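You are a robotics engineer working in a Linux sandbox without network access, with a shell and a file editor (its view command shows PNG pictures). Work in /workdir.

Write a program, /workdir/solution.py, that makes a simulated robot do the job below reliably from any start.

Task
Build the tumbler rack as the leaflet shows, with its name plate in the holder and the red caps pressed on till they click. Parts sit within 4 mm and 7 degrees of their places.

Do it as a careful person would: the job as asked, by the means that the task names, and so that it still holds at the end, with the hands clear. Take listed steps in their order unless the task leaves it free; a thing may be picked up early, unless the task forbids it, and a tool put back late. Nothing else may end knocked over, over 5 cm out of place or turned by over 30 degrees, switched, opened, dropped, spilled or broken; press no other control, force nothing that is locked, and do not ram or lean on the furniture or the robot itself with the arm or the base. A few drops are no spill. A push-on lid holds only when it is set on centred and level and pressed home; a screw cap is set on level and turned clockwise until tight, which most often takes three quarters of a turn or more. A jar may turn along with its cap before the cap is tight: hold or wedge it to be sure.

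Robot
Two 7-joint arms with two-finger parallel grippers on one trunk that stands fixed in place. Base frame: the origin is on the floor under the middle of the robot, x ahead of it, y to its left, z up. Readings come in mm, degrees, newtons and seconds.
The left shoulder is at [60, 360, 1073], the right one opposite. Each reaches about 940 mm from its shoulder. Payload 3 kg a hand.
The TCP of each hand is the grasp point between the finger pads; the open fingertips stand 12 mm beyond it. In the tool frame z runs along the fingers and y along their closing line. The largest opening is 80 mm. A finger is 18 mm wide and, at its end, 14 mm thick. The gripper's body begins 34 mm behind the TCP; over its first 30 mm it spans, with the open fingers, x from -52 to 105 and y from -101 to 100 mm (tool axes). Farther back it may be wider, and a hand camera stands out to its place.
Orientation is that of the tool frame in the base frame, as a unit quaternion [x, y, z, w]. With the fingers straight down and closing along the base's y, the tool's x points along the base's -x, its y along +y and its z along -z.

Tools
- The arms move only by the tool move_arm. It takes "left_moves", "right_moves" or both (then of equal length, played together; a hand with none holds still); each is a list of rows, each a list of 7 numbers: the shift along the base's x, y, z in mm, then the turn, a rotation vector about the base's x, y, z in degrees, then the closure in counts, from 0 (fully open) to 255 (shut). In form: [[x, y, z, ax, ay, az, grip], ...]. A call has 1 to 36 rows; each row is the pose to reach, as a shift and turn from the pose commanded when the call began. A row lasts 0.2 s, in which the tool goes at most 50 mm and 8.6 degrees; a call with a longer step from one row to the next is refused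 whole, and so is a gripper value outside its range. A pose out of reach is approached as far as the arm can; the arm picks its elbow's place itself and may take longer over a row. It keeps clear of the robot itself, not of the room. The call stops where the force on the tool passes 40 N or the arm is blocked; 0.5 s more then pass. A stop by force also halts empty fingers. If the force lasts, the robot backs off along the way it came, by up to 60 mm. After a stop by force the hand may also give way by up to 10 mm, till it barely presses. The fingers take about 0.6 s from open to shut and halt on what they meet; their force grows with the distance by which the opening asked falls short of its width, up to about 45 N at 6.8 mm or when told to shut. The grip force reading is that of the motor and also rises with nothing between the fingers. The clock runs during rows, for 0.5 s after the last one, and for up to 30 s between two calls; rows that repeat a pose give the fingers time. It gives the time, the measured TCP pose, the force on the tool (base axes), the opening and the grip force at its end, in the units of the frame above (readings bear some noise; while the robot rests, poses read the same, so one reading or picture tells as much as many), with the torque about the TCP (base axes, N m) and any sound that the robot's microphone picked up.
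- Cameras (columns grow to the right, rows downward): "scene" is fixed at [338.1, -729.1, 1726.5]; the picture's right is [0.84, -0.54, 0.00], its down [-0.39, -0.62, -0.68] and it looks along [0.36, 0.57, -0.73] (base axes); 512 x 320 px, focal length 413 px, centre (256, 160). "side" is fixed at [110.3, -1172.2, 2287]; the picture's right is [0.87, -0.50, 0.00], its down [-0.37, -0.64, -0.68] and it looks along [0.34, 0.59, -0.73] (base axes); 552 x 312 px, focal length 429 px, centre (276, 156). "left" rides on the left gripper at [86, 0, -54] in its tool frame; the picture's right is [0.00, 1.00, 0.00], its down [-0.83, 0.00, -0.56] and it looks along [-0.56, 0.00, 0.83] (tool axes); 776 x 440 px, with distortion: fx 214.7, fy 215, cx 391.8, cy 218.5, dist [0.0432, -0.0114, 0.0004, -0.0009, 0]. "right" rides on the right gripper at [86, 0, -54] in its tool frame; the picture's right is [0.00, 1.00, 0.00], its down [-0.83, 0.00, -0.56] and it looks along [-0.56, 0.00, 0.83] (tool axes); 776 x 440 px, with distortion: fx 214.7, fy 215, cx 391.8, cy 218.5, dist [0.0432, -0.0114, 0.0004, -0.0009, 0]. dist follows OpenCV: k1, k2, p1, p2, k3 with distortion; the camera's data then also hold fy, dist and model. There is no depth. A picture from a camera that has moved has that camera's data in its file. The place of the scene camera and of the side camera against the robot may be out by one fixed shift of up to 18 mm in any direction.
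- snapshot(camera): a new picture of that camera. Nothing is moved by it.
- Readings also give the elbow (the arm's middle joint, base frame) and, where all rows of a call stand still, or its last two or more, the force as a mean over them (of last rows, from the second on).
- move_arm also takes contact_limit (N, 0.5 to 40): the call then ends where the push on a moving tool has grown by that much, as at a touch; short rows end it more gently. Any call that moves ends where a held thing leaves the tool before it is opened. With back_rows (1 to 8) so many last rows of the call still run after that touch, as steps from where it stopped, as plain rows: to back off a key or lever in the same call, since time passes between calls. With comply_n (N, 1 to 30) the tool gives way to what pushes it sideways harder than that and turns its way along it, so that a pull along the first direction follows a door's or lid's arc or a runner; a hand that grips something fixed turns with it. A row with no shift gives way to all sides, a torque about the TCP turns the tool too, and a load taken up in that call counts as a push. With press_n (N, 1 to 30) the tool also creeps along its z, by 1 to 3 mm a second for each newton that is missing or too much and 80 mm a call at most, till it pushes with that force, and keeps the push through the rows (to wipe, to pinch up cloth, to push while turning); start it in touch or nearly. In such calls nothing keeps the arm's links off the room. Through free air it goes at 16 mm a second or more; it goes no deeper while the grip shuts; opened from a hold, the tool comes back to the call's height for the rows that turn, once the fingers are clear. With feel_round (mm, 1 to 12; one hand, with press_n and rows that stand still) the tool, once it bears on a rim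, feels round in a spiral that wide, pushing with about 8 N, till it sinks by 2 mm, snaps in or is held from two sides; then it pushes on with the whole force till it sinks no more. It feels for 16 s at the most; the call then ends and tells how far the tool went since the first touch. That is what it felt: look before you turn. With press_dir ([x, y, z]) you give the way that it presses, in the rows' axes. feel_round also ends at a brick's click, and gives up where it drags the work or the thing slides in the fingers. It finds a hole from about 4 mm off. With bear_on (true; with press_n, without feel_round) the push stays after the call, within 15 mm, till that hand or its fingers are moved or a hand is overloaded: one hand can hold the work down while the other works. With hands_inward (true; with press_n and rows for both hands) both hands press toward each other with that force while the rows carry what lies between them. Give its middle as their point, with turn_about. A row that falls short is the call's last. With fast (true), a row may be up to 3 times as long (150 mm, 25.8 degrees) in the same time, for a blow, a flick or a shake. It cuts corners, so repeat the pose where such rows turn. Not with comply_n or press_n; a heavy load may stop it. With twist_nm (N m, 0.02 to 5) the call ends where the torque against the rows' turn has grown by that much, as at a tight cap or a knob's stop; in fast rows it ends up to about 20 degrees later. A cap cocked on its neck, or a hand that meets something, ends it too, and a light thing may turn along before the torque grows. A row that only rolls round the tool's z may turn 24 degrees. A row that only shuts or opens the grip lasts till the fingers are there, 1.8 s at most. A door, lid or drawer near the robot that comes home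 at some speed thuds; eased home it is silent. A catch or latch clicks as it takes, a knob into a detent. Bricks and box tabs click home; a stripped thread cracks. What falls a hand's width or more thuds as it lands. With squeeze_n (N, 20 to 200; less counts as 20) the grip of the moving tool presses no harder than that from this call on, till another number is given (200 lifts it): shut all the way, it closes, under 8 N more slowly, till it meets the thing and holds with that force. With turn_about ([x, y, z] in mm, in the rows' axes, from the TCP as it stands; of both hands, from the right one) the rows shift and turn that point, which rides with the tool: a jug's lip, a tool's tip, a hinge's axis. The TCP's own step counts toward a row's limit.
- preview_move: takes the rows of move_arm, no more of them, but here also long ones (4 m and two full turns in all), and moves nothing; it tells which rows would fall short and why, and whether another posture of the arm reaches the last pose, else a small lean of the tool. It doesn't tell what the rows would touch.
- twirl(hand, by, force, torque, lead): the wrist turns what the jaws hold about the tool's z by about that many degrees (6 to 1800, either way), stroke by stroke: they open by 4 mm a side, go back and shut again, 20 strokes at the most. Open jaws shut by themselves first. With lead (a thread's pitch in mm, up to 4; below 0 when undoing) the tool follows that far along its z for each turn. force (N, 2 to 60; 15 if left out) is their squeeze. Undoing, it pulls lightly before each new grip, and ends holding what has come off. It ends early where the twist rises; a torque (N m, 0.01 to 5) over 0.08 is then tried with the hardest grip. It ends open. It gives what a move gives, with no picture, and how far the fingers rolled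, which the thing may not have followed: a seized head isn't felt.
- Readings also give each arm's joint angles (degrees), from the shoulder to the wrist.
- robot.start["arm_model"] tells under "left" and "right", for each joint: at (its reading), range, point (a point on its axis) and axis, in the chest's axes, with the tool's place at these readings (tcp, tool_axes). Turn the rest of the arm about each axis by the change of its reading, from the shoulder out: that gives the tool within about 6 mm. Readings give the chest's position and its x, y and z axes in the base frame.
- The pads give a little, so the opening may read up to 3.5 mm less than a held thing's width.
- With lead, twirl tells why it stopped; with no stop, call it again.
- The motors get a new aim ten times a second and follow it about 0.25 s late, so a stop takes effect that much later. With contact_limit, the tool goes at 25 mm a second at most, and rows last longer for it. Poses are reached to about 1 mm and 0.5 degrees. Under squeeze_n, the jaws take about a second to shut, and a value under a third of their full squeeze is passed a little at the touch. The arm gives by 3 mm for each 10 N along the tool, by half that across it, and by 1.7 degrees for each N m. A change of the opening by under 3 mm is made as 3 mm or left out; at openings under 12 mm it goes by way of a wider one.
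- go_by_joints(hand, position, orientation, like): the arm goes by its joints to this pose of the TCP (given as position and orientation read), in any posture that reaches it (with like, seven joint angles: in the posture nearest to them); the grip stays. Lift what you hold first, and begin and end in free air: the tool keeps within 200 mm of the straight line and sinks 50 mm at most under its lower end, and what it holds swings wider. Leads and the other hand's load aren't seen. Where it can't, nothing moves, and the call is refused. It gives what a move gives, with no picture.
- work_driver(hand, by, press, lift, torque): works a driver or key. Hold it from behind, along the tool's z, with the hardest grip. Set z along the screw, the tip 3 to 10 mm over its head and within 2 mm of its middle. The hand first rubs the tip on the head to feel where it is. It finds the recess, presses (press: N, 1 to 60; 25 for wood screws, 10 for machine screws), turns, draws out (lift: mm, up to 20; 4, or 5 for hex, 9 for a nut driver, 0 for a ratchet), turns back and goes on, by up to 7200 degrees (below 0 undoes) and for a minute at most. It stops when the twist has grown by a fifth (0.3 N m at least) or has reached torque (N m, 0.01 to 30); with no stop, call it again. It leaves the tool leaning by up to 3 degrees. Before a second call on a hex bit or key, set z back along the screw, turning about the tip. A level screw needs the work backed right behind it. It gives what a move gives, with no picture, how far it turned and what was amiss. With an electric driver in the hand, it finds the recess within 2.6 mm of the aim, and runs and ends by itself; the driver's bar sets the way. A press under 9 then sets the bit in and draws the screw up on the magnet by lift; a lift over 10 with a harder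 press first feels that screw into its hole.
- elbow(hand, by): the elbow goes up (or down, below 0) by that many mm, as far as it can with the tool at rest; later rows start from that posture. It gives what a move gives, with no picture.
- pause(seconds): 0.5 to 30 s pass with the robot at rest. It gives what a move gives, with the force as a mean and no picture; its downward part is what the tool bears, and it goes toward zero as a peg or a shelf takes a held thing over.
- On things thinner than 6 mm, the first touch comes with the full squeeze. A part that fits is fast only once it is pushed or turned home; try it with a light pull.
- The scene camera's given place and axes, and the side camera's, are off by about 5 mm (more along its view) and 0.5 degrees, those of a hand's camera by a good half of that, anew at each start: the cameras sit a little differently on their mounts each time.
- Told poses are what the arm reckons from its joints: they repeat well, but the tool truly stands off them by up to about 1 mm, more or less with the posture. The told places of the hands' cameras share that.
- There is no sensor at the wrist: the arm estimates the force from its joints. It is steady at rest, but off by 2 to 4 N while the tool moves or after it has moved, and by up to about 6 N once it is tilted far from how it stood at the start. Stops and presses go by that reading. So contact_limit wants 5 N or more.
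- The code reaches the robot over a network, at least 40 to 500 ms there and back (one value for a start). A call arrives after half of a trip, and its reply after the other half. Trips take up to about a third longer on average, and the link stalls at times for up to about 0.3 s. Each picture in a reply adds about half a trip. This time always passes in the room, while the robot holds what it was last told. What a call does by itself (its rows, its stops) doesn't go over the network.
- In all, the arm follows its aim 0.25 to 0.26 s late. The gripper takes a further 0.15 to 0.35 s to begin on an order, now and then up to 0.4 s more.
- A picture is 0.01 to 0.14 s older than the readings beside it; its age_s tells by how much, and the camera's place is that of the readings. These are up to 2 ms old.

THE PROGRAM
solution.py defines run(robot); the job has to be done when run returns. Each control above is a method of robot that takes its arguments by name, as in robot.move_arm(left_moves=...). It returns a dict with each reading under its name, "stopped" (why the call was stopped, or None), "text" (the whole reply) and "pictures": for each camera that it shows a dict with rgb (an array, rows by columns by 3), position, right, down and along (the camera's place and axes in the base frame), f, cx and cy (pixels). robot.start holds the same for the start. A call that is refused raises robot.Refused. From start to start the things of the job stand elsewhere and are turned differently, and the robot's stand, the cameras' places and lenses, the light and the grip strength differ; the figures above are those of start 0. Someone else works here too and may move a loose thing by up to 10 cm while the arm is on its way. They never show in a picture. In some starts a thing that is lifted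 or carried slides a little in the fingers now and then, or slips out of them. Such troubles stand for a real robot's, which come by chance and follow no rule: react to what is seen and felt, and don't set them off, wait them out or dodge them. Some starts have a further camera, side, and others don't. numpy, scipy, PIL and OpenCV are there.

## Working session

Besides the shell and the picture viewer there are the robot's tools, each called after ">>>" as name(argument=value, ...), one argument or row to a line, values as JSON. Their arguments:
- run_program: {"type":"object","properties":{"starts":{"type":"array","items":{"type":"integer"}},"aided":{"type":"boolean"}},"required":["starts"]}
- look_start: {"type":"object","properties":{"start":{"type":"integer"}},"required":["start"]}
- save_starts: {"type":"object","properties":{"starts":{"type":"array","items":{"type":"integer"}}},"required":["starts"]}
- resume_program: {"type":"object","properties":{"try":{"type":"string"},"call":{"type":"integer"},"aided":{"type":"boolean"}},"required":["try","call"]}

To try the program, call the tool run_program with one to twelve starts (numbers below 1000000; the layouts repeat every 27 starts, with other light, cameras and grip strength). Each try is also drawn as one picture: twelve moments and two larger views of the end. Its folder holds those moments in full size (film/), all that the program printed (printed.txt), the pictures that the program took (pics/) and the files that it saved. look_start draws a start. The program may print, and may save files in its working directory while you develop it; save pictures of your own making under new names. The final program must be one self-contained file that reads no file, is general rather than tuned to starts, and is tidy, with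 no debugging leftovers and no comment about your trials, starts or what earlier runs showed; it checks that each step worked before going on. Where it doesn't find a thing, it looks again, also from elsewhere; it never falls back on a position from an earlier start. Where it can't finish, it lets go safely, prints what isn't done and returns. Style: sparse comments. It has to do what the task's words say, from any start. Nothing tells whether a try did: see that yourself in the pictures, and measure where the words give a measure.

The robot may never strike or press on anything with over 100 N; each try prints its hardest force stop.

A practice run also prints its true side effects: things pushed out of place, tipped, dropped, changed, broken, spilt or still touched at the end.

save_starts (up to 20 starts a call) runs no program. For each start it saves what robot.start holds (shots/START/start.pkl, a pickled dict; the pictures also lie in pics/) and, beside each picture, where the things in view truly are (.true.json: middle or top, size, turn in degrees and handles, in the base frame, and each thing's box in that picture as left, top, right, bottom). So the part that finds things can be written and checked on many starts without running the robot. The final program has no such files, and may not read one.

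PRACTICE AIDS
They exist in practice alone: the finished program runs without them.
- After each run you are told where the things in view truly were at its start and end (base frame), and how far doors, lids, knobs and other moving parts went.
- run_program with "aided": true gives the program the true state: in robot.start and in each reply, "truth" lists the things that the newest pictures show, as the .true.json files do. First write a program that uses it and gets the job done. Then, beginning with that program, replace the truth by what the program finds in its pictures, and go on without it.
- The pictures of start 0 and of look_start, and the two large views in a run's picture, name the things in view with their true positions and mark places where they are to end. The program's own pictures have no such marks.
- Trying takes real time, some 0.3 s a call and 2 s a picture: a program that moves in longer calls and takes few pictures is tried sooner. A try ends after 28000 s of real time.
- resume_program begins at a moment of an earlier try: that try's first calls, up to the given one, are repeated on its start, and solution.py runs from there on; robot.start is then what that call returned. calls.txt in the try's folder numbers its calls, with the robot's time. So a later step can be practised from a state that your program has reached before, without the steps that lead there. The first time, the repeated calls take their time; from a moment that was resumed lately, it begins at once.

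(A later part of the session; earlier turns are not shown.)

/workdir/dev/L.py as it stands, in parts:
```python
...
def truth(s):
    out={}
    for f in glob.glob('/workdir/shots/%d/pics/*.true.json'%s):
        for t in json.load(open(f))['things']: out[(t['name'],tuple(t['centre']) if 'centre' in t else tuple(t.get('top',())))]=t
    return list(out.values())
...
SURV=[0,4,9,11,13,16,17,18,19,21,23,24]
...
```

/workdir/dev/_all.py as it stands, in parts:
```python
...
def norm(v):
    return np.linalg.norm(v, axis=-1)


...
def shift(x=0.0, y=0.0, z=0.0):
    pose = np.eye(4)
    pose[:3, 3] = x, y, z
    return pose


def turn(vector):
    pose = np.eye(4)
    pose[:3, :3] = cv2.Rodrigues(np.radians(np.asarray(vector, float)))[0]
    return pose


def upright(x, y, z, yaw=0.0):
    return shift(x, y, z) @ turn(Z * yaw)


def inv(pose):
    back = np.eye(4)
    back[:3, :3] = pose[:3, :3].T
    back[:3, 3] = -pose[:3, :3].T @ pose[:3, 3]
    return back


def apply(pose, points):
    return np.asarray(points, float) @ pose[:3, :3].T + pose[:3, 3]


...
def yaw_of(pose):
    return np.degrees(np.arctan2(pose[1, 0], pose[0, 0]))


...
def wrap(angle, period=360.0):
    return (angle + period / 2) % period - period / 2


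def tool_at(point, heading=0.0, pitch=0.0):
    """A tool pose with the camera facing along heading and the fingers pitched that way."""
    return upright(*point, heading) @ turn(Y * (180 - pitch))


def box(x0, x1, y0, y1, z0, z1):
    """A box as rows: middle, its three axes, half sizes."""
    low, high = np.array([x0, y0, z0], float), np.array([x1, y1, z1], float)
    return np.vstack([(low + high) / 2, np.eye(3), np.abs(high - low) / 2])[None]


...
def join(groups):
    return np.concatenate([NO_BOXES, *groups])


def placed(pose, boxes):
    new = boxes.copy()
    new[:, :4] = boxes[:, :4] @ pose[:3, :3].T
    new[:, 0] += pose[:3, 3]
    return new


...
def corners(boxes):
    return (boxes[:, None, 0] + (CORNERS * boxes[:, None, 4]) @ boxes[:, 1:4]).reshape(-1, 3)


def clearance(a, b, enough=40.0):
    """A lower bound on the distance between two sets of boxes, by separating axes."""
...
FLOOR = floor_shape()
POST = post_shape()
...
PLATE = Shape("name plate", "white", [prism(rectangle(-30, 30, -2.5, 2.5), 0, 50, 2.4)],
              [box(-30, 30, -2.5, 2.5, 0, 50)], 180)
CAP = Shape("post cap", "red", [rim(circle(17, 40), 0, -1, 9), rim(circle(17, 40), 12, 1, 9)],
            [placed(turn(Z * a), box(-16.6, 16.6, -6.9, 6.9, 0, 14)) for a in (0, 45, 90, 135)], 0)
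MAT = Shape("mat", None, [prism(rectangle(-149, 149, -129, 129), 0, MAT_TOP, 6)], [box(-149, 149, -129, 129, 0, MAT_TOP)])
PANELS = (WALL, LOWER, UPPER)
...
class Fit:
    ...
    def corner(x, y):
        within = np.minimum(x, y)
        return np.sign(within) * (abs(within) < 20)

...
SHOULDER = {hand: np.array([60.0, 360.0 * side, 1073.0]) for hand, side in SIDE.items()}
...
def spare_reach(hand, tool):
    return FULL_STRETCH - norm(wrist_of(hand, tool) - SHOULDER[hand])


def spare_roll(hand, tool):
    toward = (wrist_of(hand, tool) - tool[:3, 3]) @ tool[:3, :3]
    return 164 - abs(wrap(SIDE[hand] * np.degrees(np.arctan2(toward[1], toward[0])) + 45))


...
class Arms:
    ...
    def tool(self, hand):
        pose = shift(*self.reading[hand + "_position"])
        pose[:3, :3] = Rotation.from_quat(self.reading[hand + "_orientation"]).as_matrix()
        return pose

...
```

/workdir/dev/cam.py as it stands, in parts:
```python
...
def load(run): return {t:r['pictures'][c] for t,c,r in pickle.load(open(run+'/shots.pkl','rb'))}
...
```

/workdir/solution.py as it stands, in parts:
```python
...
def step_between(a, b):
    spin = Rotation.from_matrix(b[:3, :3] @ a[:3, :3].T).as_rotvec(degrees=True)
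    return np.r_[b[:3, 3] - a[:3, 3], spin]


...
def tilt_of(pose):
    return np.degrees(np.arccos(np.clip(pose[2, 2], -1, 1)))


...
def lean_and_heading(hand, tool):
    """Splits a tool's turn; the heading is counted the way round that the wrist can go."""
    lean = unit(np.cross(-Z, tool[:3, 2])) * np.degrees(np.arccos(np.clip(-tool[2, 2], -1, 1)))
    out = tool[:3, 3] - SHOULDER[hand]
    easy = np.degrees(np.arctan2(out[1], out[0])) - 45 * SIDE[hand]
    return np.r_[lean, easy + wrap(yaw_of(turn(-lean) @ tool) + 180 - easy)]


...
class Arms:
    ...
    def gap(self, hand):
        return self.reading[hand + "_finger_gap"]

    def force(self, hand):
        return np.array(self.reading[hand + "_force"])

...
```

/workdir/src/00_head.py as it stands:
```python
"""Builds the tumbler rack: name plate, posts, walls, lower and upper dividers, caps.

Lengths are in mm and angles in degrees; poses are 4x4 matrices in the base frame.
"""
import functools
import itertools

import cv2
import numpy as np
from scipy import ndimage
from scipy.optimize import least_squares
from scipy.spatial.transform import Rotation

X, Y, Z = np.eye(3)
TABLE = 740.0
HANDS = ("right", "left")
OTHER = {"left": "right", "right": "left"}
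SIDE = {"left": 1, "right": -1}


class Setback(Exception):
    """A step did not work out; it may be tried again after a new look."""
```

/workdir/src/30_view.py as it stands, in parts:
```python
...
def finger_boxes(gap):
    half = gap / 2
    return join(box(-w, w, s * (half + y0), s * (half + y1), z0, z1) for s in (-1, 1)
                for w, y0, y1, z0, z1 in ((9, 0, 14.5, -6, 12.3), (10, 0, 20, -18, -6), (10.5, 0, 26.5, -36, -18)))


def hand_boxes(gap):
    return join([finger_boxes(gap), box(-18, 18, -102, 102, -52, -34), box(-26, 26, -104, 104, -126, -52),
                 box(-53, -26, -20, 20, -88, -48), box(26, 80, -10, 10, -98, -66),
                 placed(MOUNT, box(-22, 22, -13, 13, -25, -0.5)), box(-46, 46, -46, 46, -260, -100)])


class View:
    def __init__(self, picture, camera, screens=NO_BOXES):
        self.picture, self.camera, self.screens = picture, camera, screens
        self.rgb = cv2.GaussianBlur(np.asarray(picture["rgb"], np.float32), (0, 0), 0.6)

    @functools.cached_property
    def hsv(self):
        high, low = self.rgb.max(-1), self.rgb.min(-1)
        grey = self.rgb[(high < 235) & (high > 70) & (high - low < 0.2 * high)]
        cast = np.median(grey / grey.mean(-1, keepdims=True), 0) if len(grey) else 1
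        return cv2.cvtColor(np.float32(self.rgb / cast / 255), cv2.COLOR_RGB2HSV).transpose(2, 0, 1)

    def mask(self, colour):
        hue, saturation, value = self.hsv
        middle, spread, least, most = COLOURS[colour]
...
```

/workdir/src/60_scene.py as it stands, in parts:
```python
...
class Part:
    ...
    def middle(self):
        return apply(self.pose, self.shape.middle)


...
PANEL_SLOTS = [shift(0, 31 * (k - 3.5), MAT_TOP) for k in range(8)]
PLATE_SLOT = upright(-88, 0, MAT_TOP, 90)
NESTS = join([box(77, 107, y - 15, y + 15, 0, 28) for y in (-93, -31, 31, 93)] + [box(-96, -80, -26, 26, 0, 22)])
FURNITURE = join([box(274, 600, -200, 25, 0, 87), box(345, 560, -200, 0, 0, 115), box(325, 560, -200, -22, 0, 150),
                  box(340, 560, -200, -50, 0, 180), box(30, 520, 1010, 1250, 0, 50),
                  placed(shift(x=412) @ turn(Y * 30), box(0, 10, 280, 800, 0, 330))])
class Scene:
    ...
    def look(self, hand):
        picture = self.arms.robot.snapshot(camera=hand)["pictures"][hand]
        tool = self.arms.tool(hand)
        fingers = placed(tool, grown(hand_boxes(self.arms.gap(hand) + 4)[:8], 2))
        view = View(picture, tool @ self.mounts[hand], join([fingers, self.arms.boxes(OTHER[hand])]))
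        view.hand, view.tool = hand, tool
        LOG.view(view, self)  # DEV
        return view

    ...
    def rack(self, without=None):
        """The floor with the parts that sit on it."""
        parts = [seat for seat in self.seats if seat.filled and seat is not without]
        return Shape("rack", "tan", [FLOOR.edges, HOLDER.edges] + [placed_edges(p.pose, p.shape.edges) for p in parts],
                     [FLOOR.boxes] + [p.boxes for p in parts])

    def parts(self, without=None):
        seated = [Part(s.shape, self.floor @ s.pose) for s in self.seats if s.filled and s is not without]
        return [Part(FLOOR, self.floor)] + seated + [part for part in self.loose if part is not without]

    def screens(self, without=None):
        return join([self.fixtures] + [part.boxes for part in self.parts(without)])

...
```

```bash
cd /workdir && cat > src/70_plan.py <<'EOF'
# ---------------------------------------------------------------- planning

Grasp = collections.namedtuple("Grasp", "pose width opening cost")
Plan = collections.namedtuple("Plan", "cost hand part grasp seat target")
LIFTS = (0, 12, 30, 55)


@functools.cache
def grasps(shape):
    """Ways to hold a shape: tool poses in its frame. A negative pitch has the camera on top."""
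    if shape is POST:
        return [Grasp(tool_at((0, 0, z), heading, pitch) @ shift(z=-back), 28, opening,
                      abs(pitch) / 30 + (pitch < 0) + back / 3 + abs(z - 82) / 8 + (opening < 50))
                for heading in range(0, 360, 90) for pitch in range(-75, 76, 15)
                for z, back in ((82, 0), (90, 0), (82, 5)) for opening in (50, 40)]
    if shape is CAP:
        return [Grasp(tool_at((0, 0, 15 * np.cos(np.radians(abs(pitch) - 36.9)) + rise), heading, pitch), 34, opening,
                      abs(pitch) / 15 + (pitch < 0) + rise / 2 + (opening < 50))
                for heading in range(0, 360, 15) for pitch in (0, 10, 20, 28, -20, -35, -45, -52)
                for rise, opening in ((1.8, 52), (1.8, 42), (3.5, 44))]
    places = [(0, 43)] if shape is PLATE else [(x, shape.high[2] - 8) for x in (0, -20, 20, -60, 60)]
    return [Grasp(tool_at((x, 0, z), heading, pitch), 2 * shape.high[1], 18, abs(pitch) / 12 + abs(x) / 25)
            for x, z in places for heading in (0, 180) for pitch in range(-40, 41, 10)]


def ways_round(shape):
    return [turn(Z * yaw) for yaw in range(0, 360, shape.period or 15)]


def strain(hand, tool):
    """What a tool pose costs the arm; infinite where it is out of reach."""
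    reach = spare_reach(hand, tool)
    if reach < 5 or tool[2, 2] > -0.15 or reach > 400:
        return np.inf
    roll = spare_roll(hand, tool)
    return 25 / (reach + 3) + 25 / roll if roll > 8 else np.inf


def swept(tool, gap, lifts=LIFTS):
    return join(placed(shift(z=lift) @ tool, hand_boxes(gap)) for lift in lifts)


class Planner:
    """Chooses a hand, a part and a grasp that serve both where the part lies and where it goes."""

    def __init__(self, scene):
        self.scene = scene

    def crowding(self, boxes, without):
        scene = self.scene
        if clearance(boxes, join([scene.ground, placed(scene.floor, scene.rack(without).boxes)]), 2) < 0.3:
            return np.inf
        room = clearance(boxes, join([scene.fixtures] + [p.boxes for p in scene.loose if p is not without]), 12)
        return (12 - room) ** 2 / 30 if room > 0.5 else np.inf

    def direct(self, part, goals, without=None):
        """Plans that take the part straight to one of the (seat, pose) goals, cheapest first."""
        without = without or part
        queue, order = [], itertools.count()
        for hand, grasp in itertools.product(HANDS, grasps(part.shape)):
            queue.append((grasp.cost + strain(hand, part.pose @ grasp.pose), next(order), hand, grasp, None, False))
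        heapq.heapify(queue)
        while queue:
            cost, _, hand, grasp, goal, checked = heapq.heappop(queue)
            if cost == np.inf:
                return
            if checked:
                yield Plan(cost, hand, part, grasp, *goal)
            elif goal:
                cost += self.crowding(swept(goal[1] @ grasp.pose, grasp.width + 14), without)
                heapq.heappush(queue, (cost, next(order), hand, grasp, goal, True))
            else:
                cost += self.crowding(swept(part.pose @ grasp.pose, grasp.opening), without)
                for (seat, pose), way_round in itertools.product(goals if cost < np.inf else [], ways_round(part.shape)):
                    target = pose @ way_round
                    extra = strain(hand, target @ grasp.pose) + abs(wrap(yaw_of(target) - yaw_of(part.pose))) / 200
                    heapq.heappush(queue, (cost + extra, next(order), hand, grasp, (seat, target), False))

    def spots(self, part):
        """Free places to set a part down, so that it can be taken anew."""
        scene, shape = self.scene, part.shape
        if shape is PLATE:
            return [scene.mats["right"] @ PLATE_SLOT]
        others = scene.screens(part)
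        if shape in PANELS:
            slots = [scene.mats["left"] @ slot for slot in PANEL_SLOTS]
            return [slot for slot in slots if clearance(placed(slot, shape.boxes), others) > 15]
        spots = [upright(scene.corner[0, 3] + 45, scene.floor[1, 3] + y * side, TABLE, yaw)
                 for y in (190, 240, 290) for side in (1, -1) for yaw in ((0, 30, 60) if shape is POST else (0,))]
        return [spot for spot in spots if clearance(placed(spot, shape.boxes), others) > 25]

    def staged(self, part, goals):
        """Plans that set the part down where some hand can take it on to a goal."""
        for spot in self.spots(part):
            first = next(self.direct(part, [(None, spot)]), None)
            second = first and next(self.direct(Part(part.shape, spot), goals, part), None)
            if second:
                yield first._replace(cost=first.cost + second.cost + 3)

    def plans(self, shape):
        scene = self.scene
        parts = [part for part in scene.loose if part.shape is shape]
        home = SHOULDER["left" if shape in PANELS else "right"]
        seats = sorted((s for s in scene.seats if s.shape is shape and not s.filled),
                       key=lambda seat: -norm(apply(scene.floor, seat.middle) - home))
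        for seat in seats:
            goals = [(seat, scene.floor @ seat.pose)]
            plans = [plan for part in parts for plan in itertools.islice(self.direct(part, goals), 4)]
            if min((plan.cost for plan in plans), default=np.inf) > 7:
                plans += [plan for part in parts for plan in self.staged(part, goals)]
            yield from sorted(plans, key=lambda plan: plan.cost)


EOF
python3 - <<'EOF'
p='/workdir/src/00_head.py'; s=open(p).read()
s=s.replace('import functools\n','import collections\nimport functools\nimport heapq\n')
open(p,'w').write(s)
p='/workdir/src/30_view.py'; s=open(p).read()
s=s.replace('def hand_boxes(gap):','@functools.cache\ndef hand_boxes(gap):')
open(p,'w').write(s)
p='/workdir/src/70_plan.py'; s=open(p).read()
s=s.replace("placed(scene.floor, scene.rack(without).boxes)]), 2)","scene.rack_boxes(without)]), 2)")
open(p,'w').write(s)
p='/workdir/src/60_scene.py'; s=open(p).read()
s=s.replace('''    def parts(self, without=None):''','''    def rack_boxes(self, without=None):
        return placed(self.floor, join([FLOOR.boxes] + [s.boxes for s in self.seats if s.filled and s is not without]))

    def work_place(self):
        """Where the floor is best built on: squared up, as near as it is borne, and between the mats."""
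        pose = upright(0, 0, self.floor[2, 3], 90 * round(yaw_of(self.floor) / 90))
        outline = apply(pose, corners(FLOOR.boxes))
        right = apply(self.mats["right"], corners(MAT.boxes))[:, 1].max() - outline[:, 1].min() + 14
        left = apply(self.mats["left"], corners(MAT.boxes))[:, 1].min() - outline[:, 1].max() - 14
        x = self.corner[0, 3] + 12 - min(apply(pose, seat.middle)[0] for seat in self.seats)
        return shift(x, np.clip(0, right, left) if right < left else (right + left) / 2) @ pose

    def parts(self, without=None):''')
open(p,'w').write(s)
EOF
cd dev && cat > t12.py <<'EOF'
from L import *
SH={q.name:q for q in (POST,CAP,PLATE)+PANELS}
def mk(s):
    sc=Scene(None)
    if s in SURV:
        d=pickle.load(open('scene%d.pkl'%s,'rb')); sc.__dict__.update(d); sc.loose=[Part(SH[n],p) for n,p in d['loose']]; return sc
    T=truth(s); f=[t for t in T if t['name']=='rack floor'][0]; sc.floor=upright(*f['centre'][:2],740,f['yaw']+90)@shift(7)
    sc.loose=[Part(SH[x['name']],upright(*x['centre'][:2],x['foot_top_z'][0]+(6 if x['tilt']>5 else 0),x['yaw'])) for x in T if x is not f]
    pl=[p for p in sc.loose if p.shape is PLATE][0]; sc.mats['right']=pl.pose@turn(Z*180)@inv(PLATE_SLOT)
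    P=[p for p in sc.loose if p.shape in PANELS]; m=np.mean([p.middle for p in P],0); sc.mats['left']=upright(m[0],m[1],740,yaw_of(P[0].pose))
    sh=50*round((m[1]-340+pl.middle[1]+285)/100); sc.corner=shift(540,-500+sh,740)
    sc.ground = join([placed(sc.corner, box(0, 800, 0, 1250, -60, 0))]+ [placed(mat, MAT.boxes) for mat in sc.mats.values()])
    sc.fixtures = join([placed(sc.mats["right"], NESTS), placed(sc.corner, FURNITURE)])
    return sc
if __name__=='__main__':
  for s in [int(a) for a in sys.argv[1:]]:
    sc=mk(s); sc.floor=sc.work_place(); t=time.time(); out=[]
    for sh in (PLATE,POST,*PANELS,CAP):
        out.append('|')
        while any(p.shape is sh for p in sc.loose):
            p=next(Planner(sc).plans(sh),None)
            if p is None: out.append('FAIL%s'%[q.middle.round() for q in sc.loose if q.shape is sh]); break
            g=p.grasp.pose; pitch=np.degrees(np.arcsin(-g[2,0]))
            out.append('%s%.0f%s:%.0f%s'%(p.hand[0],pitch,'@%.0f'%abs(g[0,3]) if sh in PANELS and abs(g[0,3])>1 else '',p.cost,'' if p.seat else 'S'))
            if p.seat: p.seat.filled=True; sc.loose.remove(p.part)
            else: p.part.pose=p.target
    print(s,sc.floor[:2,3].round(),round(yaw_of(sc.floor)),'%.0fs'%(time.time()-t),*out,flush=True)
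EOF
export OMP_NUM_THREADS=1 OPENBLAS_NUM_THREADS=1; (timeout 500 python3 t12.py $(seq 0 13) > o1.txt 2>&1 & timeout 500 python3 t12.py $(seq 14 26) > o2.txt 2>&1; wait); cat o1.txt o2.txt
```

```text
0 [696.   0.] 0 9s | r0:2 | r60:5 r15:2 r-60:11 FAIL[array([ 874., -445.,  792.])] | FAIL[array([785., 355., 788.]), array([787., 386., 788.]), array([788., 416., 788.]), array([791., 448., 788.])] | FAIL[array([781., 293., 787.]), array([783., 324., 787.])] | FAIL[array([777., 231., 787.]), array([779., 262., 787.])] | r-45:7 r10:3 r0:2 r0:2
1 [694.   0.] 0 5s | r0:1 | r45:6 r15:2 r0:2 r30:2 | FAIL[array([775., 443., 788.]), array([775., 412., 788.]), array([775., 381., 788.]), array([775., 350., 788.])] | FAIL[array([775., 319., 787.]), array([775., 288., 787.])] | FAIL[array([775., 257., 787.]), array([775., 226., 787.])] | r0:10S l0:3 r-35:10
2 [694.   0.] 0 3s | r0:1 | r45:5 r0:2 r30:7 r45:3 | FAIL[array([793., 451., 788.]), array([790., 420., 788.]), array([787., 389., 788.]), array([785., 358., 788.])] | FAIL[array([782., 327., 787.]), array([779., 296., 787.])] | FAIL[array([777., 265., 787.]), array([774., 234., 787.])] | r-45:7 r10:4
3 [694.   0.] 0 4s | r-30:3 | r60:5 r15:2 r30:4 r45:4 | FAIL[array([768., 451., 788.]), array([768., 420., 788.]), array([768., 389., 788.]), array([768., 358., 788.])] | FAIL[array([768., 327., 787.]), array([768., 296., 787.])] | FAIL[array([768., 265., 787.]), array([768., 234., 787.])] | r-52:7 r10:3
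4 [696.  54.] 0 8s | r0:1 | l45:4 r15:2 r15:2 FAIL[array([ 881., -391.,  794.])] | FAIL[array([776., 400., 788.]), array([776., 431., 788.]), array([776., 462., 788.]), array([777., 494., 788.])] | FAIL[array([777., 338., 787.]), array([776., 369., 787.])] | FAIL[array([776., 276., 787.]), array([776., 307., 787.])] | r0:7S l0:2 r10:3 r28:6 FAIL[array([ 929., -298.,  755.])]
5 [694.   0.] 0 4s | r0:1 | r45:5 r15:2 r0:2 FAIL[array([ 955., -463.,  794.])] | FAIL[array([779., 402., 788.]), array([779., 371., 788.]), array([780., 340., 788.]), array([781., 309., 788.])] | FAIL[array([781., 278., 787.]), array([782., 247., 787.])] | FAIL[array([782., 216., 787.]), array([783., 185., 787.])] | r-45:7 r10:3
6 [694.   0.] 0 4s | FAIL[array([ 685., -335.,  773.])] | r60:6 r15:2 r45:3 FAIL[array([ 947., -477.,  794.])] | FAIL[array([775., 393., 788.]), array([775., 362., 788.]), array([775., 331., 788.]), array([775., 300., 788.])] | FAIL[array([775., 269., 787.]), array([775., 238., 787.])] | FAIL[array([775., 207., 787.]), array([775., 176., 787.])] | r-45:7 r10:3
7 [694.   0.] 0 2s | r0:1 | r60:4 r15:2 r30:2 r45:5 | FAIL[array([777., 457., 788.]), array([775., 426., 788.]), array([774., 395., 788.]), array([772., 364., 788.])] | FAIL[array([771., 333., 787.]), array([769., 302., 787.])] | FAIL[array([768., 271., 787.]), array([766., 240., 787.])] | r-45:7 r-20:7
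8 [694.   0.] 0 7s | r0:1 | r45:5 r0:2 r0:1 FAIL[array([ 907., -494.,  794.])] | FAIL[array([765., 409., 788.]), array([765., 378., 788.]), array([765., 347., 788.]), array([765., 316., 788.])] | FAIL[array([765., 285., 787.]), array([765., 254., 787.])] | FAIL[array([764., 223., 787.]), array([764., 192., 787.])] | r-45:7 r10:3
9 [696.   0.] 0 8s | r0:1 | r-60:5 r15:2 r15:2 r30:6 | FAIL[array([769., 365., 788.]), array([771., 396., 788.]), array([772., 426., 788.]), array([774., 458., 788.])] | FAIL[array([765., 302., 787.]), array([767., 334., 787.])] | FAIL[array([762., 241., 787.]), array([764., 272., 787.])] | r-45:8 r10:3 r10:3 r28:5
10 [694.   0.] 0 4s | r0:1 | r45:5 r15:2 r15:7 r15:2 | FAIL[array([775., 409., 788.]), array([774., 378., 788.]), array([772., 347., 788.]), array([771., 316., 788.])] | FAIL[array([769., 285., 787.]), array([768., 254., 787.])] | FAIL[array([767., 223., 787.]), array([765., 192., 787.])] | r-45:7 r10:3
11 [670.   9.] 90 3s | r0:1 | r45:3 r15:5 r15:2 r45:3 | FAIL[array([772., 364., 788.]), array([775., 395., 788.]), array([779., 427., 787.]), array([779., 457., 788.])] | FAIL[array([769., 302., 787.]), array([771., 333., 787.])] | FAIL[array([764., 242., 786.]), array([766., 271., 787.])] | r28:5 r0:2 r0:4 r-35:5
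12 [694.  43.] 0 7s | r0:1 | r0:5S l0:2 r15:2 r0:1 r0:4 | FAIL[array([769., 505., 788.]), array([769., 474., 788.]), array([769., 443., 788.]), array([769., 412., 788.])] | FAIL[array([769., 381., 787.]), array([769., 350., 787.])] | FAIL[array([769., 319., 787.]), array([769., 288., 787.])] | r0:7S l0:2 r28:6
13 [672.   0.] 180 3s | FAIL[array([ 684., -285.,  773.])] | r45:3 r15:2 r15:2 FAIL[array([ 933., -435.,  794.])] | FAIL[array([775., 348., 788.]), array([776., 379., 788.]), array([777., 410., 788.]), array([779., 442., 788.])] | FAIL[array([773., 286., 787.]), array([773., 316., 787.])] | FAIL[array([770., 224., 787.]), array([772., 255., 787.])] | r28:5 r0:2 r0:2 r28:5
14 [694.   0.] 0 4s | r0:1 | r60:4 r15:4 r45:4 r45:4 | FAIL[array([765., 456., 788.]), array([764., 425., 788.]), array([764., 394., 788.]), array([763., 363., 788.])] | FAIL[array([763., 332., 787.]), array([762., 301., 787.])] | FAIL[array([762., 270., 787.]), array([761., 239., 787.])] | r-45:7 r10:4
15 [694.   0.] 0 2s | r0:1 | r45:5 r15:2 r0:1 r45:3 | FAIL[array([777., 452., 788.]), array([775., 422., 788.]), array([773., 391., 788.]), array([770., 360., 788.])] | FAIL[array([768., 329., 787.]), array([766., 298., 787.])] | FAIL[array([763., 267., 787.]), array([761., 236., 787.])] | r-45:7 r10:3
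16 [692.   0.] 0 6s | r-40:4 | r45:5 r30:2 r45:8 FAIL[array([ 894., -440.,  793.])] | FAIL[array([777., 350., 787.]), array([777., 380., 787.]), array([777., 411., 788.]), array([777., 442., 787.])] | FAIL[array([777., 287., 786.]), array([777., 318., 786.])] | FAIL[array([776., 225., 786.]), array([776., 256., 787.])] | r-45:7 r10:3 r0:2 r28:7
17 [672.   8.] 90 3s | r0:1 | r45:4 r45:5 r45:5 r-30:5 | FAIL[array([774., 356., 788.]), array([773., 387., 788.]), array([773., 418., 788.]), array([772., 449., 788.])] | FAIL[array([775., 294., 787.]), array([774., 325., 787.])] | FAIL[array([777., 232., 787.]), array([776., 263., 787.])] | r28:5 r0:2 r0:2 r0:2
18 [672.   0.] 180 3s | FAIL[array([ 684., -334.,  773.])] | r45:3 r0:1 r0:1 r30:2 | FAIL[array([784., 320., 787.]), array([787., 351., 787.]), array([790., 382., 787.]), array([791., 412., 787.])] | FAIL[array([778., 258., 786.]), array([781., 289., 786.])] | FAIL[array([772., 195., 786.]), array([776., 227., 786.])] | r28:5 r0:2 r0:2 r-35:8
19 [696.  41.] 0 11s | r0:1 | r15:6S l0:2 r15:3 r15:2 r45:3 | FAIL[array([768., 419., 788.]), array([769., 450., 788.]), array([769., 482., 787.]), array([769., 513., 787.])] | FAIL[array([768., 357., 786.]), array([768., 388., 786.])] | FAIL[array([767., 295., 786.]), array([767., 326., 787.])] | r0:7S l0:2 r10:4 r0:2 FAIL[array([ 929., -364.,  755.])]
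20 [694.  43.] 0 8s | r0:1 | r0:6S l0:1 r15:5 r30:2 r45:3 | FAIL[array([775., 493., 788.]), array([775., 462., 788.]), array([775., 431., 788.]), array([775., 400., 788.])] | FAIL[array([775., 369., 787.]), array([775., 338., 787.])] | FAIL[array([775., 307., 787.]), array([775., 276., 787.])] | r0:7S l0:2 r20:3
21 [672.   0.] 180 2s | FAIL[array([ 685., -286.,  773.])] | r45:3 r15:2 r15:3 r45:3 | FAIL[array([783., 364., 789.]), array([787., 395., 789.]), array([791., 426., 789.]), array([794., 457., 789.])] | FAIL[array([775., 303., 788.]), array([779., 334., 788.])] | FAIL[array([768., 242., 788.]), array([771., 272., 788.])] | r28:5 r0:2 r10:3 FAIL[array([ 926., -414.,  755.])]
22 [694.   0.] 0 4s | r0:1 | r45:9 r15:2 r-60:5 FAIL[array([ 944., -462.,  794.])] | FAIL[array([766., 398., 788.]), array([768., 367., 788.]), array([770., 336., 788.]), array([771., 305., 788.])] | FAIL[array([773., 274., 787.]), array([775., 243., 787.])] | FAIL[array([776., 212., 787.]), array([778., 181., 787.])] | r-45:7 r20:5
23 [702. -45.] 0 3s | r0:1 | r45:4 r15:4 r15:2 r45:5 | FAIL[array([781., 248., 788.]), array([781., 279., 788.]), array([781., 310., 788.]), array([781., 341., 788.])] | FAIL[array([781., 186., 787.]), array([781., 217., 787.])] | FAIL[array([781., 124., 787.]), array([781., 155., 787.])] | r28:5 r0:3 r0:2 r-52:15
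24 [694.   0.] 0 5s | r0:1 | r45:5 r15:2 r30:7 FAIL[array([ 913., -441.,  793.])] | FAIL[array([781., 354., 787.]), array([783., 385., 787.]), array([785., 415., 788.]), array([788., 447., 788.])] | FAIL[array([776., 292., 786.]), array([779., 323., 787.])] | FAIL[array([771., 230., 786.]), array([774., 261., 786.])] | r-45:7 r10:3 r10:3 FAIL[array([ 925., -304.,  747.])]
25 [694.   0.] 0 3s | r20:3 | r45:5 r15:2 r15:2 r30:3 | FAIL[array([794., 409., 788.]), array([792., 378., 788.]), array([790., 347., 788.]), array([787., 316., 788.])] | FAIL[array([785., 285., 787.]), array([783., 254., 787.])] | FAIL[array([781., 224., 787.]), array([778., 193., 787.])] | r-45:7 FAIL[array([ 914., -487.,  747.])]
26 [694.   0.] 0 2s | r-10:2 | r60:5 r15:2 r15:2 r45:5 | FAIL[array([781., 449., 788.]), array([779., 418., 788.]), array([777., 388., 788.]), array([775., 357., 788.])] | FAIL[array([773., 326., 787.]), array([771., 295., 787.])] | FAIL[array([769., 264., 787.]), array([767., 233., 787.])] | r-45:7 r28:4
```

```bash
cd /workdir && python3 - <<'EOF'
p='/workdir/src/30_view.py'; s=open(p).read()
s=s.replace("((9, 0, 14.5, -6, 12.3), (10, 0, 20, -18, -6), (10.5, 0, 26.5, -36, -18)))","((9, 12, 0, 12.3), (9, 14, -8, 0), (10, 17, -13, -8), (10.5, 26.5, -36, -13)))")
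s=s.replace("s * (half + y0), s * (half + y1), z0, z1)","s * half, s * (half + thick), z0, z1)").replace("for w, y0, y1, z0, z1 in","for w, thick, z0, z1 in")
open(p,'w').write(s)
p='/workdir/src/60_scene.py'; s=open(p).read()
s=s.replace("[:8], 2))","[:10], 2))").replace("box(274, 600, -200, 25, 0, 87)","box(275, 600, -200, 23, 0, 86)")
open(p,'w').write(s)
p='/workdir/src/70_plan.py'; s=open(p).read()
a=s.index('    if shape is POST:\n        return [Grasp'); b=s.index('def ways_round')
s=s[:a]+'''    if shape is POST:
        holds = ((82, 0, 50, 0), (82, 0, 40, 1), (91, 0, 37, 3), (80, 5, 44, 2))
        return [Grasp(tool_at((0, 0, z), heading, pitch) @ shift(z=-back), 28, opening, cost + abs(pitch) / 30 + (pitch < 0))
                for heading in range(0, 360, 90) for pitch in range(-70, 71, 10) for z, back, opening, cost in holds]
    if shape is CAP:
        return [Grasp(tool_at((0, 0, 15 * np.cos(np.radians(abs(pitch) - 36.9)) + rise), heading, pitch), 34, opening,
                      abs(pitch) / 15 + (pitch < 0) + rise / 2 + (opening < 50))
                for heading in range(0, 360, 15) for pitch in (0, 10, 20, 28, -20, -30, -35, -40, -45, -52)
                for rise, opening in ((1.8, 52), (1.8, 42), (3.5, 44))]
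    if shape is PLATE:
        return [Grasp(tool_at((0, 0, 42), heading, pitch), width, width + 16, abs(pitch) / 12 + width / 30)
                for heading, width in ((0, 5), (90, 60), (180, 5), (270, 60)) for pitch in range(-40, 41, 10)]
    return [Grasp(tool_at((x, 0, shape.high[2] - 7), heading, pitch), 2 * shape.high[1], 16, abs(pitch) / 12 + abs(x) / 25)
            for x in (0, -20, 20, -60, 60) for heading in (0, 180) for pitch in range(-40, 41, 10)]


'''+s[b:]
open(p,'w').write(s)
EOF
cd dev; python3 - <<'EOF'
s=open('t12.py').read()
s=s.replace("if p is None: out.append(","if p is None: why(sc,[q for q in sc.loose if q.shape is sh][0]); out.append(")
s=s.replace("if __name__","""def why(sc,q):
    R=[]
    for g in grasps(q.shape):
        for h in HANDS:
            T=q.pose@g.pose; r=spare_reach(h,T)
            if r<-25 or spare_roll(h,T)<8: continue
            B=placed(T,hand_boxes(g.opening)); O=join([sc.ground,sc.screens(q)]); c=clearance(B,O)
            R.append((min(c,(r-5)/3),c,r,g,B,O,T))
    for _,c,r,g,B,O,T in sorted(R,key=lambda x:-x[0])[:2]:
        print('     why clear %.1f reach %.0f pitch %.0f open %d'%(c,r,np.degrees(np.arcsin(-g.pose[2,0])),g.opening),T[:3,2],[(i,j) for i in range(len(B)) for j in range(len(O)) if clearance(B[i:i+1],O[j:j+1])<.5])
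if __name__""")
open('t12.py','w').write(s)
EOF
export OMP_NUM_THREADS=1 OPENBLAS_NUM_THREADS=1; (timeout 500 python3 t12.py $(seq 0 13) > o1.txt 2>&1 & timeout 500 python3 t12.py $(seq 14 26) > o2.txt 2>&1; wait); cat o1.txt o2.txt
```

```text
     why clear 0.1 reach -8 pitch -50 open 37 [ 0.01 -0.45 -0.89] [(4, 8)]
     why clear 0.1 reach -8 pitch 50 open 37 [ 0.01 -0.45 -0.89] [(0, 8)]
0 [696.   0.] 0 9s | r0:3 | r50:5 r20:2 r-60:13 FAIL[array([ 874., -445.,  792.])] | l10@60:9 l10:5 l0:4 l0:1 | l0:4 l0:4 | l0:4 l0:1 | r-40:7 r10:3 r0:2 r10:3
1 [694.   0.] 0 5s | r0:1 | r50:6 r10:2 r0:2 r30:2 | l10@60:9 l10:5 l0:4 l0:3 | l0:4 l0:4 | l0:4 l0:1 | r0:10S l10:3 r-35:10
2 [694.   0.] 0 5s | r0:1 | r50:4 r10:2 r30:9 r40:3 | l10@60:9 l10:2 l0:4 l0:1 | l0:4 l0:4 | l0:4 l0:1 | r-40:8 r10:4
3 [694.   0.] 0 4s | r0:3 | r50:4 r20:2 r30:6 r50:4 | l10@60:9 l10:5 l0:4 l0:3 | l0:4 l0:4 | l0:4 l0:1 | r-35:8 r0:4
     why clear -0.7 reach 84 pitch 60 open 37 [ 0.87  0.03 -0.5 ] [(1, 8), (2, 8)]
     why clear -0.7 reach 84 pitch -60 open 37 [ 0.87  0.03 -0.5 ] [(5, 8), (6, 8)]
     why clear -4.8 reach 10 pitch -45 open 44 [ 0.61 -0.36 -0.71] [(6, 3), (8, 50), (10, 4)]
     why clear -4.8 reach -6 pitch -45 open 44 [ 0.5  -0.5  -0.71] [(5, 3), (6, 3), (10, 4)]
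4 [696.  54.] 0 9s | r0:1 | l50:4 r20:2 r10:2 FAIL[array([ 881., -391.,  794.])] | l10@20:7 l0:4 l0:4 l0:3 | l0:4 l0:4 | l0:4 l0:1 | r0:7S l0:3 r10:3 r28:6 FAIL[array([ 929., -298.,  755.])]
     why clear -3.6 reach -10 pitch -30 open 37 [ 0.5  -0.03 -0.87] [(8, 9)]
     why clear -3.6 reach -10 pitch 30 open 37 [ 0.5  -0.03 -0.87] [(8, 9)]
5 [694.   0.] 0 2s | r0:1 | r50:4 r10:2 r0:2 FAIL[array([ 955., -463.,  794.])] | l10@60:9 l10:5 l0:4 l0:1 | l0:4 l0:4 | l0:4 l0:1 | r-40:7 r10:3
     why clear 23.1 reach -8 pitch -70 open 44 [ 0.51 -0.79 -0.34] []
     why clear 22.9 reach -8 pitch -70 open 37 [ 0.51 -0.79 -0.34] []
6 [694.   0.] 0 4s | r0:3 | r50:5 r10:2 r40:3 FAIL[array([ 947., -477.,  794.])] | l10@60:9 l10:5 l0:4 l0:3 | l0:4 l0:4 | l0:4 l0:1 | r-45:7 r10:3
7 [694.   0.] 0 5s | r0:1 | r60:4 r20:2 r30:2 r50:5 | l10@60:9 l10:5 l0:4 l0:1 | l0:4 l0:4 | l0:4 l0:1 | r-40:7 r28:7
     why clear -24.2 reach 52 pitch 70 open 44 [ 0.93  0.11 -0.34] [(0, 8), (1, 8), (2, 8), (3, 8), (8, 8), (8, 9), (8, 10), (8, 11), (9, 8), (9, 10), (12, 8)]
     why clear -24.2 reach 52 pitch -70 open 44 [ 0.93  0.11 -0.34] [(4, 8), (5, 8), (6, 8), (7, 8), (8, 8), (8, 9), (8, 10), (8, 11), (9, 8), (9, 10)]
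8 [694.   0.] 0 5s | r0:1 | r50:5 r10:2 r0:1 FAIL[array([ 907., -494.,  794.])] | l10@60:9 l10:5 l0:4 l0:3 | l0:4 l0:4 | l0:4 l0:1 | r-40:7 r10:3
9 [696.   0.] 0 8s | r0:1 | r50:5 r20:2 r20:2 r20:6 | l10@60:9 l10:5 l0:4 l0:1 | l0:4 l0:4 | l0:4 l0:1 | r-45:7 r10:3 r10:3 r28:5
10 [694.   0.] 0 2s | r0:1 | r50:4 r10:2 r20:6 r10:2 | l10@60:9 l10:5 l0:4 l0:4 | l0:4 l0:4 | l0:4 l0:1 | r-40:7 r10:3
11 [670.   9.] 90 2s | r0:1 | r50:4 r10:5 r10:2 r40:3 | l10:6 l0:4 l0:4 l0:1 | l0:3 l0:1 | l0:4 l0:1 | r28:5 r0:2 r0:4 r-35:5
12 [694.  43.] 0 7s | r0:1 | r0:5S l0:2 r20:2 r0:1 r10:2 | l10@20:7 l0:4 l0:4 l0:1 | l0:4 l0:4 | l0:3 l0:1 | r0:7S l0:3 r28:6
     why clear -18.5 reach -9 pitch -20 open 37 [ 0.34  0.02 -0.94] [(8, 10), (9, 10)]
     why clear -18.5 reach -9 pitch 20 open 37 [ 0.34  0.02 -0.94] [(8, 10), (9, 10)]
13 [672.   0.] 180 2s | r20:5 | r40:3 r10:2 r10:2 FAIL[array([ 933., -435.,  794.])] | l10@20:7 l0:4 l0:4 l0:1 | l0:4 l0:1 | l0:4 l0:1 | r28:5 r0:2 r0:2 r28:5
14 [694.   0.] 0 4s | r0:1 | r60:4 r0:4 r40:5 r50:4 | l10@60:9 l10:5 l0:4 l0:1 | l0:4 l0:4 | l0:4 l0:1 | r-45:7 r10:3
15 [694.   0.] 0 4s | r0:1 | r50:4 r10:2 r0:1 r40:3 | l10@60:9 l10:5 l0:4 l0:1 | l0:4 l0:4 | l0:4 l0:1 | r-40:7 r10:3
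     why clear 14.4 reach -11 pitch 40 open 37 [ 0.11 -0.63 -0.77] []
     why clear 14.4 reach -11 pitch -40 open 37 [ 0.11 -0.63 -0.77] []
16 [692.   0.] 0 12s | r0:3 | r50:5 r20:2 r40:8 FAIL[array([ 894., -440.,  793.])] | l10@60:9 l10:5 l0:4 l0:1 | l0:4 l0:4 | l0:4 l0:1 | r-40:7 r10:3 r0:2 r28:7
17 [672.   8.] 90 2s | r0:1 | r40:4 r40:5 r40:4 r-20:5 | l10:6 l0:4 l0:4 l0:1 | l0:4 l0:3 | l0:4 l0:1 | r28:5 r0:2 r0:2 r0:2
18 [672.   0.] 180 2s | r20:5 | r40:3 r10:2 r0:1 r30:2 | l10@20:7 l0:4 l0:3 l0:1 | l0:4 l0:4 | l0:3 l0:1 | r28:5 r0:2 r0:2 r-35:8
     why clear -5.5 reach -11 pitch -52 open 44 [ 0.45 -0.65 -0.62] [(10, 3), (10, 4)]
     why clear -0.7 reach -13 pitch -45 open 44 [ 0.4  -0.58 -0.71] [(10, 3)]
19 [696.  41.] 0 12s | r0:1 | r10:6S l0:2 r10:3 r20:2 r40:3 | l10@20:8 l0:1 l0:4 l0:1 | l0:4 l0:4 | l0:3 l0:1 | r0:8S l10:3 r10:3 r0:2 FAIL[array([ 929., -364.,  755.])]
20 [694.  43.] 0 8s | r0:1 | r0:6S l0:1 r20:7 r20:2 r40:3 | l10@20:7 l0:4 l0:4 l0:1 | l0:4 l0:4 | l0:3 l0:1 | r0:7S l0:3 r20:3
     why clear -5.5 reach -11 pitch -52 open 52 [ 0.36 -0.43 -0.83] [(8, 8), (9, 8)]
     why clear -5.5 reach -11 pitch -52 open 42 [ 0.36 -0.43 -0.83] [(8, 8), (9, 8)]
21 [672.   0.] 180 2s | r20:5 | r40:3 r20:2 r10:3 r40:3 | l10@20:7 l0:2 l0:4 l0:1 | l0:4 l0:4 | l0:4 l0:1 | r28:5 r0:3 r10:3 FAIL[array([ 926., -414.,  755.])]
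     why clear -7.8 reach -20 pitch 60 open 44 [ 0.38 -0.78 -0.5 ] [(12, 4)]
     why clear 34.7 reach -20 pitch -60 open 44 [ 0.38 -0.78 -0.5 ] []
22 [694.   0.] 0 4s | r0:1 | r50:9 r20:2 r-60:5 FAIL[array([ 944., -462.,  794.])] | l10@60:9 l10:5 l0:4 l0:4 | l0:4 l0:4 | l0:4 l0:1 | r-40:7 r20:4
23 [702. -45.] 0 4s | r0:1 | r40:5 r40:5 r10:6 r20:2 | l10@20:6 l0:3 l0:17S l-30@60:11 l0:1 | l0:5 l0:4 | l0:4 l0:1 | r28:5 r0:3 r0:2 r-52:15
     why clear -0.3 reach 52 pitch 60 open 37 [ 0.73 -0.47 -0.5 ] [(0, 8)]
     why clear -0.3 reach 52 pitch -60 open 37 [ 0.73 -0.47 -0.5 ] [(4, 8)]
     why clear -1.0 reach 15 pitch -35 open 44 [ 0.57 -0.   -0.82] [(0, 2), (4, 2), (10, 4)]
     why clear -1.7 reach 9 pitch -30 open 44 [ 0.5  -0.   -0.87] [(0, 2), (4, 2)]
24 [694.   0.] 0 7s | r0:1 | r50:4 r20:2 r30:6 FAIL[array([ 913., -441.,  793.])] | l10@60:9 l10:5 l0:4 l0:1 | l0:4 l0:4 | l0:4 l0:1 | r-40:7 r10:3 r0:2 FAIL[array([ 925., -304.,  747.])]
     why clear -6.8 reach -6 pitch -40 open 44 [ 0.33 -0.55 -0.77] [(8, 8), (9, 8), (10, 3)]
     why clear -8.5 reach -10 pitch -35 open 52 [ 0.3  -0.49 -0.82] [(8, 8), (9, 8), (10, 3)]
25 [694.   0.] 0 4s | r20:3 | r50:5 r20:2 r20:2 r30:3 | l10@60:9 l10:5 l0:4 l0:1 | l0:4 l0:4 | l0:4 l0:1 | r-45:7 FAIL[array([ 914., -487.,  747.])]
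26 [694.   0.] 0 5s | r-10:2 | r50:4 r20:2 r20:2 r50:4 | l10@60:9 l10:5 l0:4 l0:1 | l0:4 l0:4 | l0:4 l0:1 | r-40:7 r28:4
```

```bash
cd /workdir && cat > src/01_dev.py <<'EOF'
import pickle, time, os  # DEV
np.set_printoptions(suppress=True, precision=1, linewidth=200)  # DEV
class _Log:  # DEV
    n = 0; t0 = time.time(); file = None; robot = None  # DEV
    def start(s, robot):  # DEV
        s.file = open('log.txt', 'w'); s.calls = 0  # DEV
        class Counted:  # DEV
            def __getattr__(c, name):  # DEV
                a = getattr(robot, name)  # DEV
                if not callable(a) or name == 'Refused': return a  # DEV
                def f(*x, **k):  # DEV
                    s.calls += 1; return a(*x, **k)  # DEV
                return f  # DEV
        return Counted()  # DEV
    def move(s, arms, batch, options):  # DEV
        r = arms.reading  # DEV
        extra = [l for l in r['text'].split('\n') if not l.startswith(('left_', 'right_', 'chest', 'time_s', 'left joints', 'right joints', 'stops so'))]  # DEV
        for h, p in batch.items():  # DEV
            s('      #%d t%.0f' % (s.calls, r['time_s']), h[0], len(p), p[-1][:3, 3], lean_and_heading(h, p[-1])[[0, 1, 3]].round(), 'err', step_between(p[-1], arms.tool(h)), 'F', arms.force(h), 'gap', arms.gap(h), 'q', np.round(r[h + '_joint angles']).astype(int), options or '', ' | '.join(e[:200] for e in extra))  # DEV
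    def state(s, scene):  # DEV
        d = {k: v for k, v in scene.__dict__.items() if k not in ('arms', 'seats', 'loose')}  # DEV
        return dict(d, loose=[(p.shape.name, p.pose) for p in scene.loose], filled=[q.filled for q in scene.seats])  # DEV
    def restore(s, scene, d):  # DEV
        d = dict(d); names = {q.shape.name: q.shape for q in scene.seats}  # DEV
        for q, f in zip(scene.seats, d.pop('filled')): q.filled = f  # DEV
        scene.loose = [Part(names[n], p) for n, p in d.pop('loose')]; scene.__dict__.update(d)  # DEV
    def view(s, view, scene):  # DEV
        s('      view #%d' % s.calls, view.hand)  # DEV
        pickle.dump(dict(hand=view.hand, tool=view.tool, camera=view.camera, screens=view.screens, gap=scene.arms.gap(view.hand), picture={k: v for k, v in view.picture.items() if k != 'rgb'}, state=s.state(scene)), open('v%03d.pkl' % s.calls, 'wb'))  # DEV
    def mark(s, scene):  # DEV
        pickle.dump(s.state(scene), open('m%03d.pkl' % s.calls, 'wb')); s('MARK', s.calls, '%.0f s real' % (time.time() - s.t0))  # DEV
    def __call__(s, *a):  # DEV
        print(*['%.2f' % x if isinstance(x, (float, np.floating)) else ('%s yaw %.1f tilt %.1f' % (x[:3, 3], yaw_of(x), tilt_of(x)) if getattr(x, 'shape', 0) == (4, 4) else x) for x in a], flush=True, file=s.file)  # DEV
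LOG = _Log()  # DEV
EOF
cat > mk.sh <<'EOF'
#!/bin/sh
cd /workdir; cat src/[0-9]*.py $1 > solution.py; python3 -m py_compile solution.py
EOF
chmod +x mk.sh
cat > dev/probe.py <<'EOF'


def run(robot):
    robot = LOG.start(robot)
    a = Arms(robot)
    a.opening['right'] = 0; a.opening['left'] = 0
    def touch(h, x, y, z0, z1, heading, pitch):
        a.move(h, tool_at((x, y, max(z0, 945 if h == 'right' else 0)), heading, pitch), tool_at((x, y, z0), heading, pitch))
        st = a.move(h, tool_at((x, y, z1), heading, pitch), stride=3, contact_limit=6)
        print(h, x, y, heading, pitch, 'touch' if st else 'free', a.tool(h)[:3, 3], a.force(h))
        a.move(h, tool_at((x, y, max(z0, 945 if h == 'right' else 0)), heading, pitch))
    a.move('left', tool_at((590, 360, 900), 90, 0))
    for p in (0, 30, 40, 55, -30, -40, -50, -60, -72):
        a.move('left', tool_at((560, 360, 830), 90, p))
        touch('left', 560, 360, 830 if abs(p) > 50 else 785, 745, 90, p)
    a.move('left', tool_at((560, 360, 950), 90, 0))
    touch('right', 835, -490, 935, 800, 0, 10)
    touch('right', 835, -530, 935, 820, 0, 10)
    touch('right', 900, -510, 935, 820, 0, 25)
    touch('right', 920, -550, 945, 840, 0, 30)
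    touch('right', 865, -378, 800, 770, 0, 10)
EOF
./mk.sh dev/probe.py; cd dev; python3 -c "
from L import *
for s in (1,3,7,14,15,26): print(s,[x['centre'][:2] for x in truth(s) if x['name']=='corner post'])"
```

```text
1 [[813.0, -328.0], [791.0, -441.0], [904.0, -313.0], [810.0, -247.0]]
3 [[865.0, -192.0], [943.0, -305.0], [770.0, -314.0], [920.0, -398.0]]
7 [[859.0, -189.0], [960.0, -307.0], [826.0, -356.0], [905.0, -393.0]]
14 [[781.0, -187.0], [941.0, -399.0], [845.0, -443.0], [940.0, -304.0]]
15 [[865.0, -192.0], [804.0, -431.0], [780.0, -370.0], [940.0, -363.0]]
26 [[865.0, -192.0], [958.0, -359.0], [865.0, -316.0], [803.0, -322.0]]
```

```bash
cd /workdir && sed -i '$d' dev/probe.py && sed -i 's/560, 360/543, 360/g; s/(590, 360, 900)/(543, 360, 900)/' dev/probe.py && ./mk.sh dev/probe.py
```

```text
(no output)
```

>>> run_program(
  starts=[26],
)

```text
start 26: the program ran to its end; ended at 123 s after 52 calls; force stops 0; side effects: none; picture: runs/008_start26/film.png
truly, at the start (base frame, mm): rack floor middle [775.0, 25.0, 752.0], turned -90.0 degrees; corner post middle [865.0, -192.0, 803.0], turned -90.0 degrees; corner post middle [958.0, -359.0, 793.0], turned -76.0 degrees; corner post middle [865.0, -316.0, 803.0], turned -90.0 degrees; corner post middle [803.0, -322.0, 801.0], turned 126.0 degrees; rack wall middle [781.0, 449.0, 788.0], turned -4.0 degrees; rack wall middle [779.0, 418.0, 788.0], turned -4.0 degrees; rack wall middle [777.0, 388.0, 788.0], turned -4.0 degrees; rack wall middle [775.0, 357.0, 788.0], turned -4.0 degrees; lower divider middle [773.0, 326.0, 787.0], turned -4.0 degrees; upper divider middle [769.0, 264.0, 787.0], turned -4.0 degrees; lower divider middle [771.0, 295.0, 787.0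], turned -4.0 degrees; upper divider middle [767.0, 233.0, 787.0], turned -4.0 degrees; name plate middle [685.0, -285.0, 773.0], turned -90.0 degrees; post cap middle [800.0, -169.0, 755.0], turned -72.0 degrees; post cap middle [775.0, -254.0, 755.0], turned -90.0 degrees
truly, at the end (base frame, mm): rack floor middle [775.0, 25.0, 752.0], turned -90.0 degrees; corner post middle [865.0, -192.0, 803.0], turned -90.0 degrees; corner post middle [958.0, -359.0, 793.0], turned -76.0 degrees; corner post middle [865.0, -316.0, 803.0], turned -90.0 degrees; corner post middle [803.0, -322.0, 801.0], turned 126.0 degrees; rack wall middle [781.0, 449.0, 788.0], turned -4.0 degrees; rack wall middle [779.0, 418.0, 788.0], turned -4.0 degrees; rack wall middle [777.0, 388.0, 788.0], turned -4.0 degrees; rack wall middle [775.0, 357.0, 788.0], turned -4.0 degrees; lower divider middle [773.0, 326.0, 787.0], turned -4.0 degrees; upper divider middle [769.0, 264.0, 787.0], turned -4.0 degrees; lower divider middle [772.0, 295.0, 787.0], turned -4.0 degrees; upper divider middle [767.0, 233.0, 787.0], turned -4.0 degrees; name plate middle [685.0, -285.0, 773.0], turned -90.0 degrees; post cap middle [800.0, -169.0, 755.0], turned -72.0 degrees; post cap middle [775.0, -254.0, 755.0], turned -90.0 degrees
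left 543 360 90 0 touch [543.1 359.9 752.4] [-0.3  0.   0.9]
left 543 360 90 30 touch [543.  360.1 755.3] [-0.5  0.   0.2]
left 543 360 90 40 touch [543.4 359.3 763.8] [-1.   0.4  0.9]
left 543 360 90 55 touch [542.8 360.3 790.3] [-1.4 -1.1 -0.7]
left 543 360 90 -30 touch [543.6 360.2 755.1] [0.1 0.8 1. ]
left 543 360 90 -40 touch [543.1 359.6 755.1] [-0.1 -0.6  1.7]
left 543 360 90 -50 touch [543.7 360.2 754.5] [-0.4 -0.3  0.7]
left 543 360 90 -60 touch [543.  360.5 762.3] [ 0.1 -0.8  0.5]
left 543 360 90 -72 touch [543.1 359.4 775.6] [ 0.5 -1.6  1.9]
right 835 -490 0 10 touch [ 835.4 -489.9  838.4] [-0.3 -1.4  2.5]
right 835 -530 0 10 free [ 834.8 -529.9  820.1] [-1.9 -0.2  0.8]
right 900 -510 0 25 free [ 900.4 -509.9  820.5] [-1.5 -0.5  2.7]
right 920 -550 0 30 free [ 920.4 -550.   840.4] [-0.6 -1.4  0.8]
```

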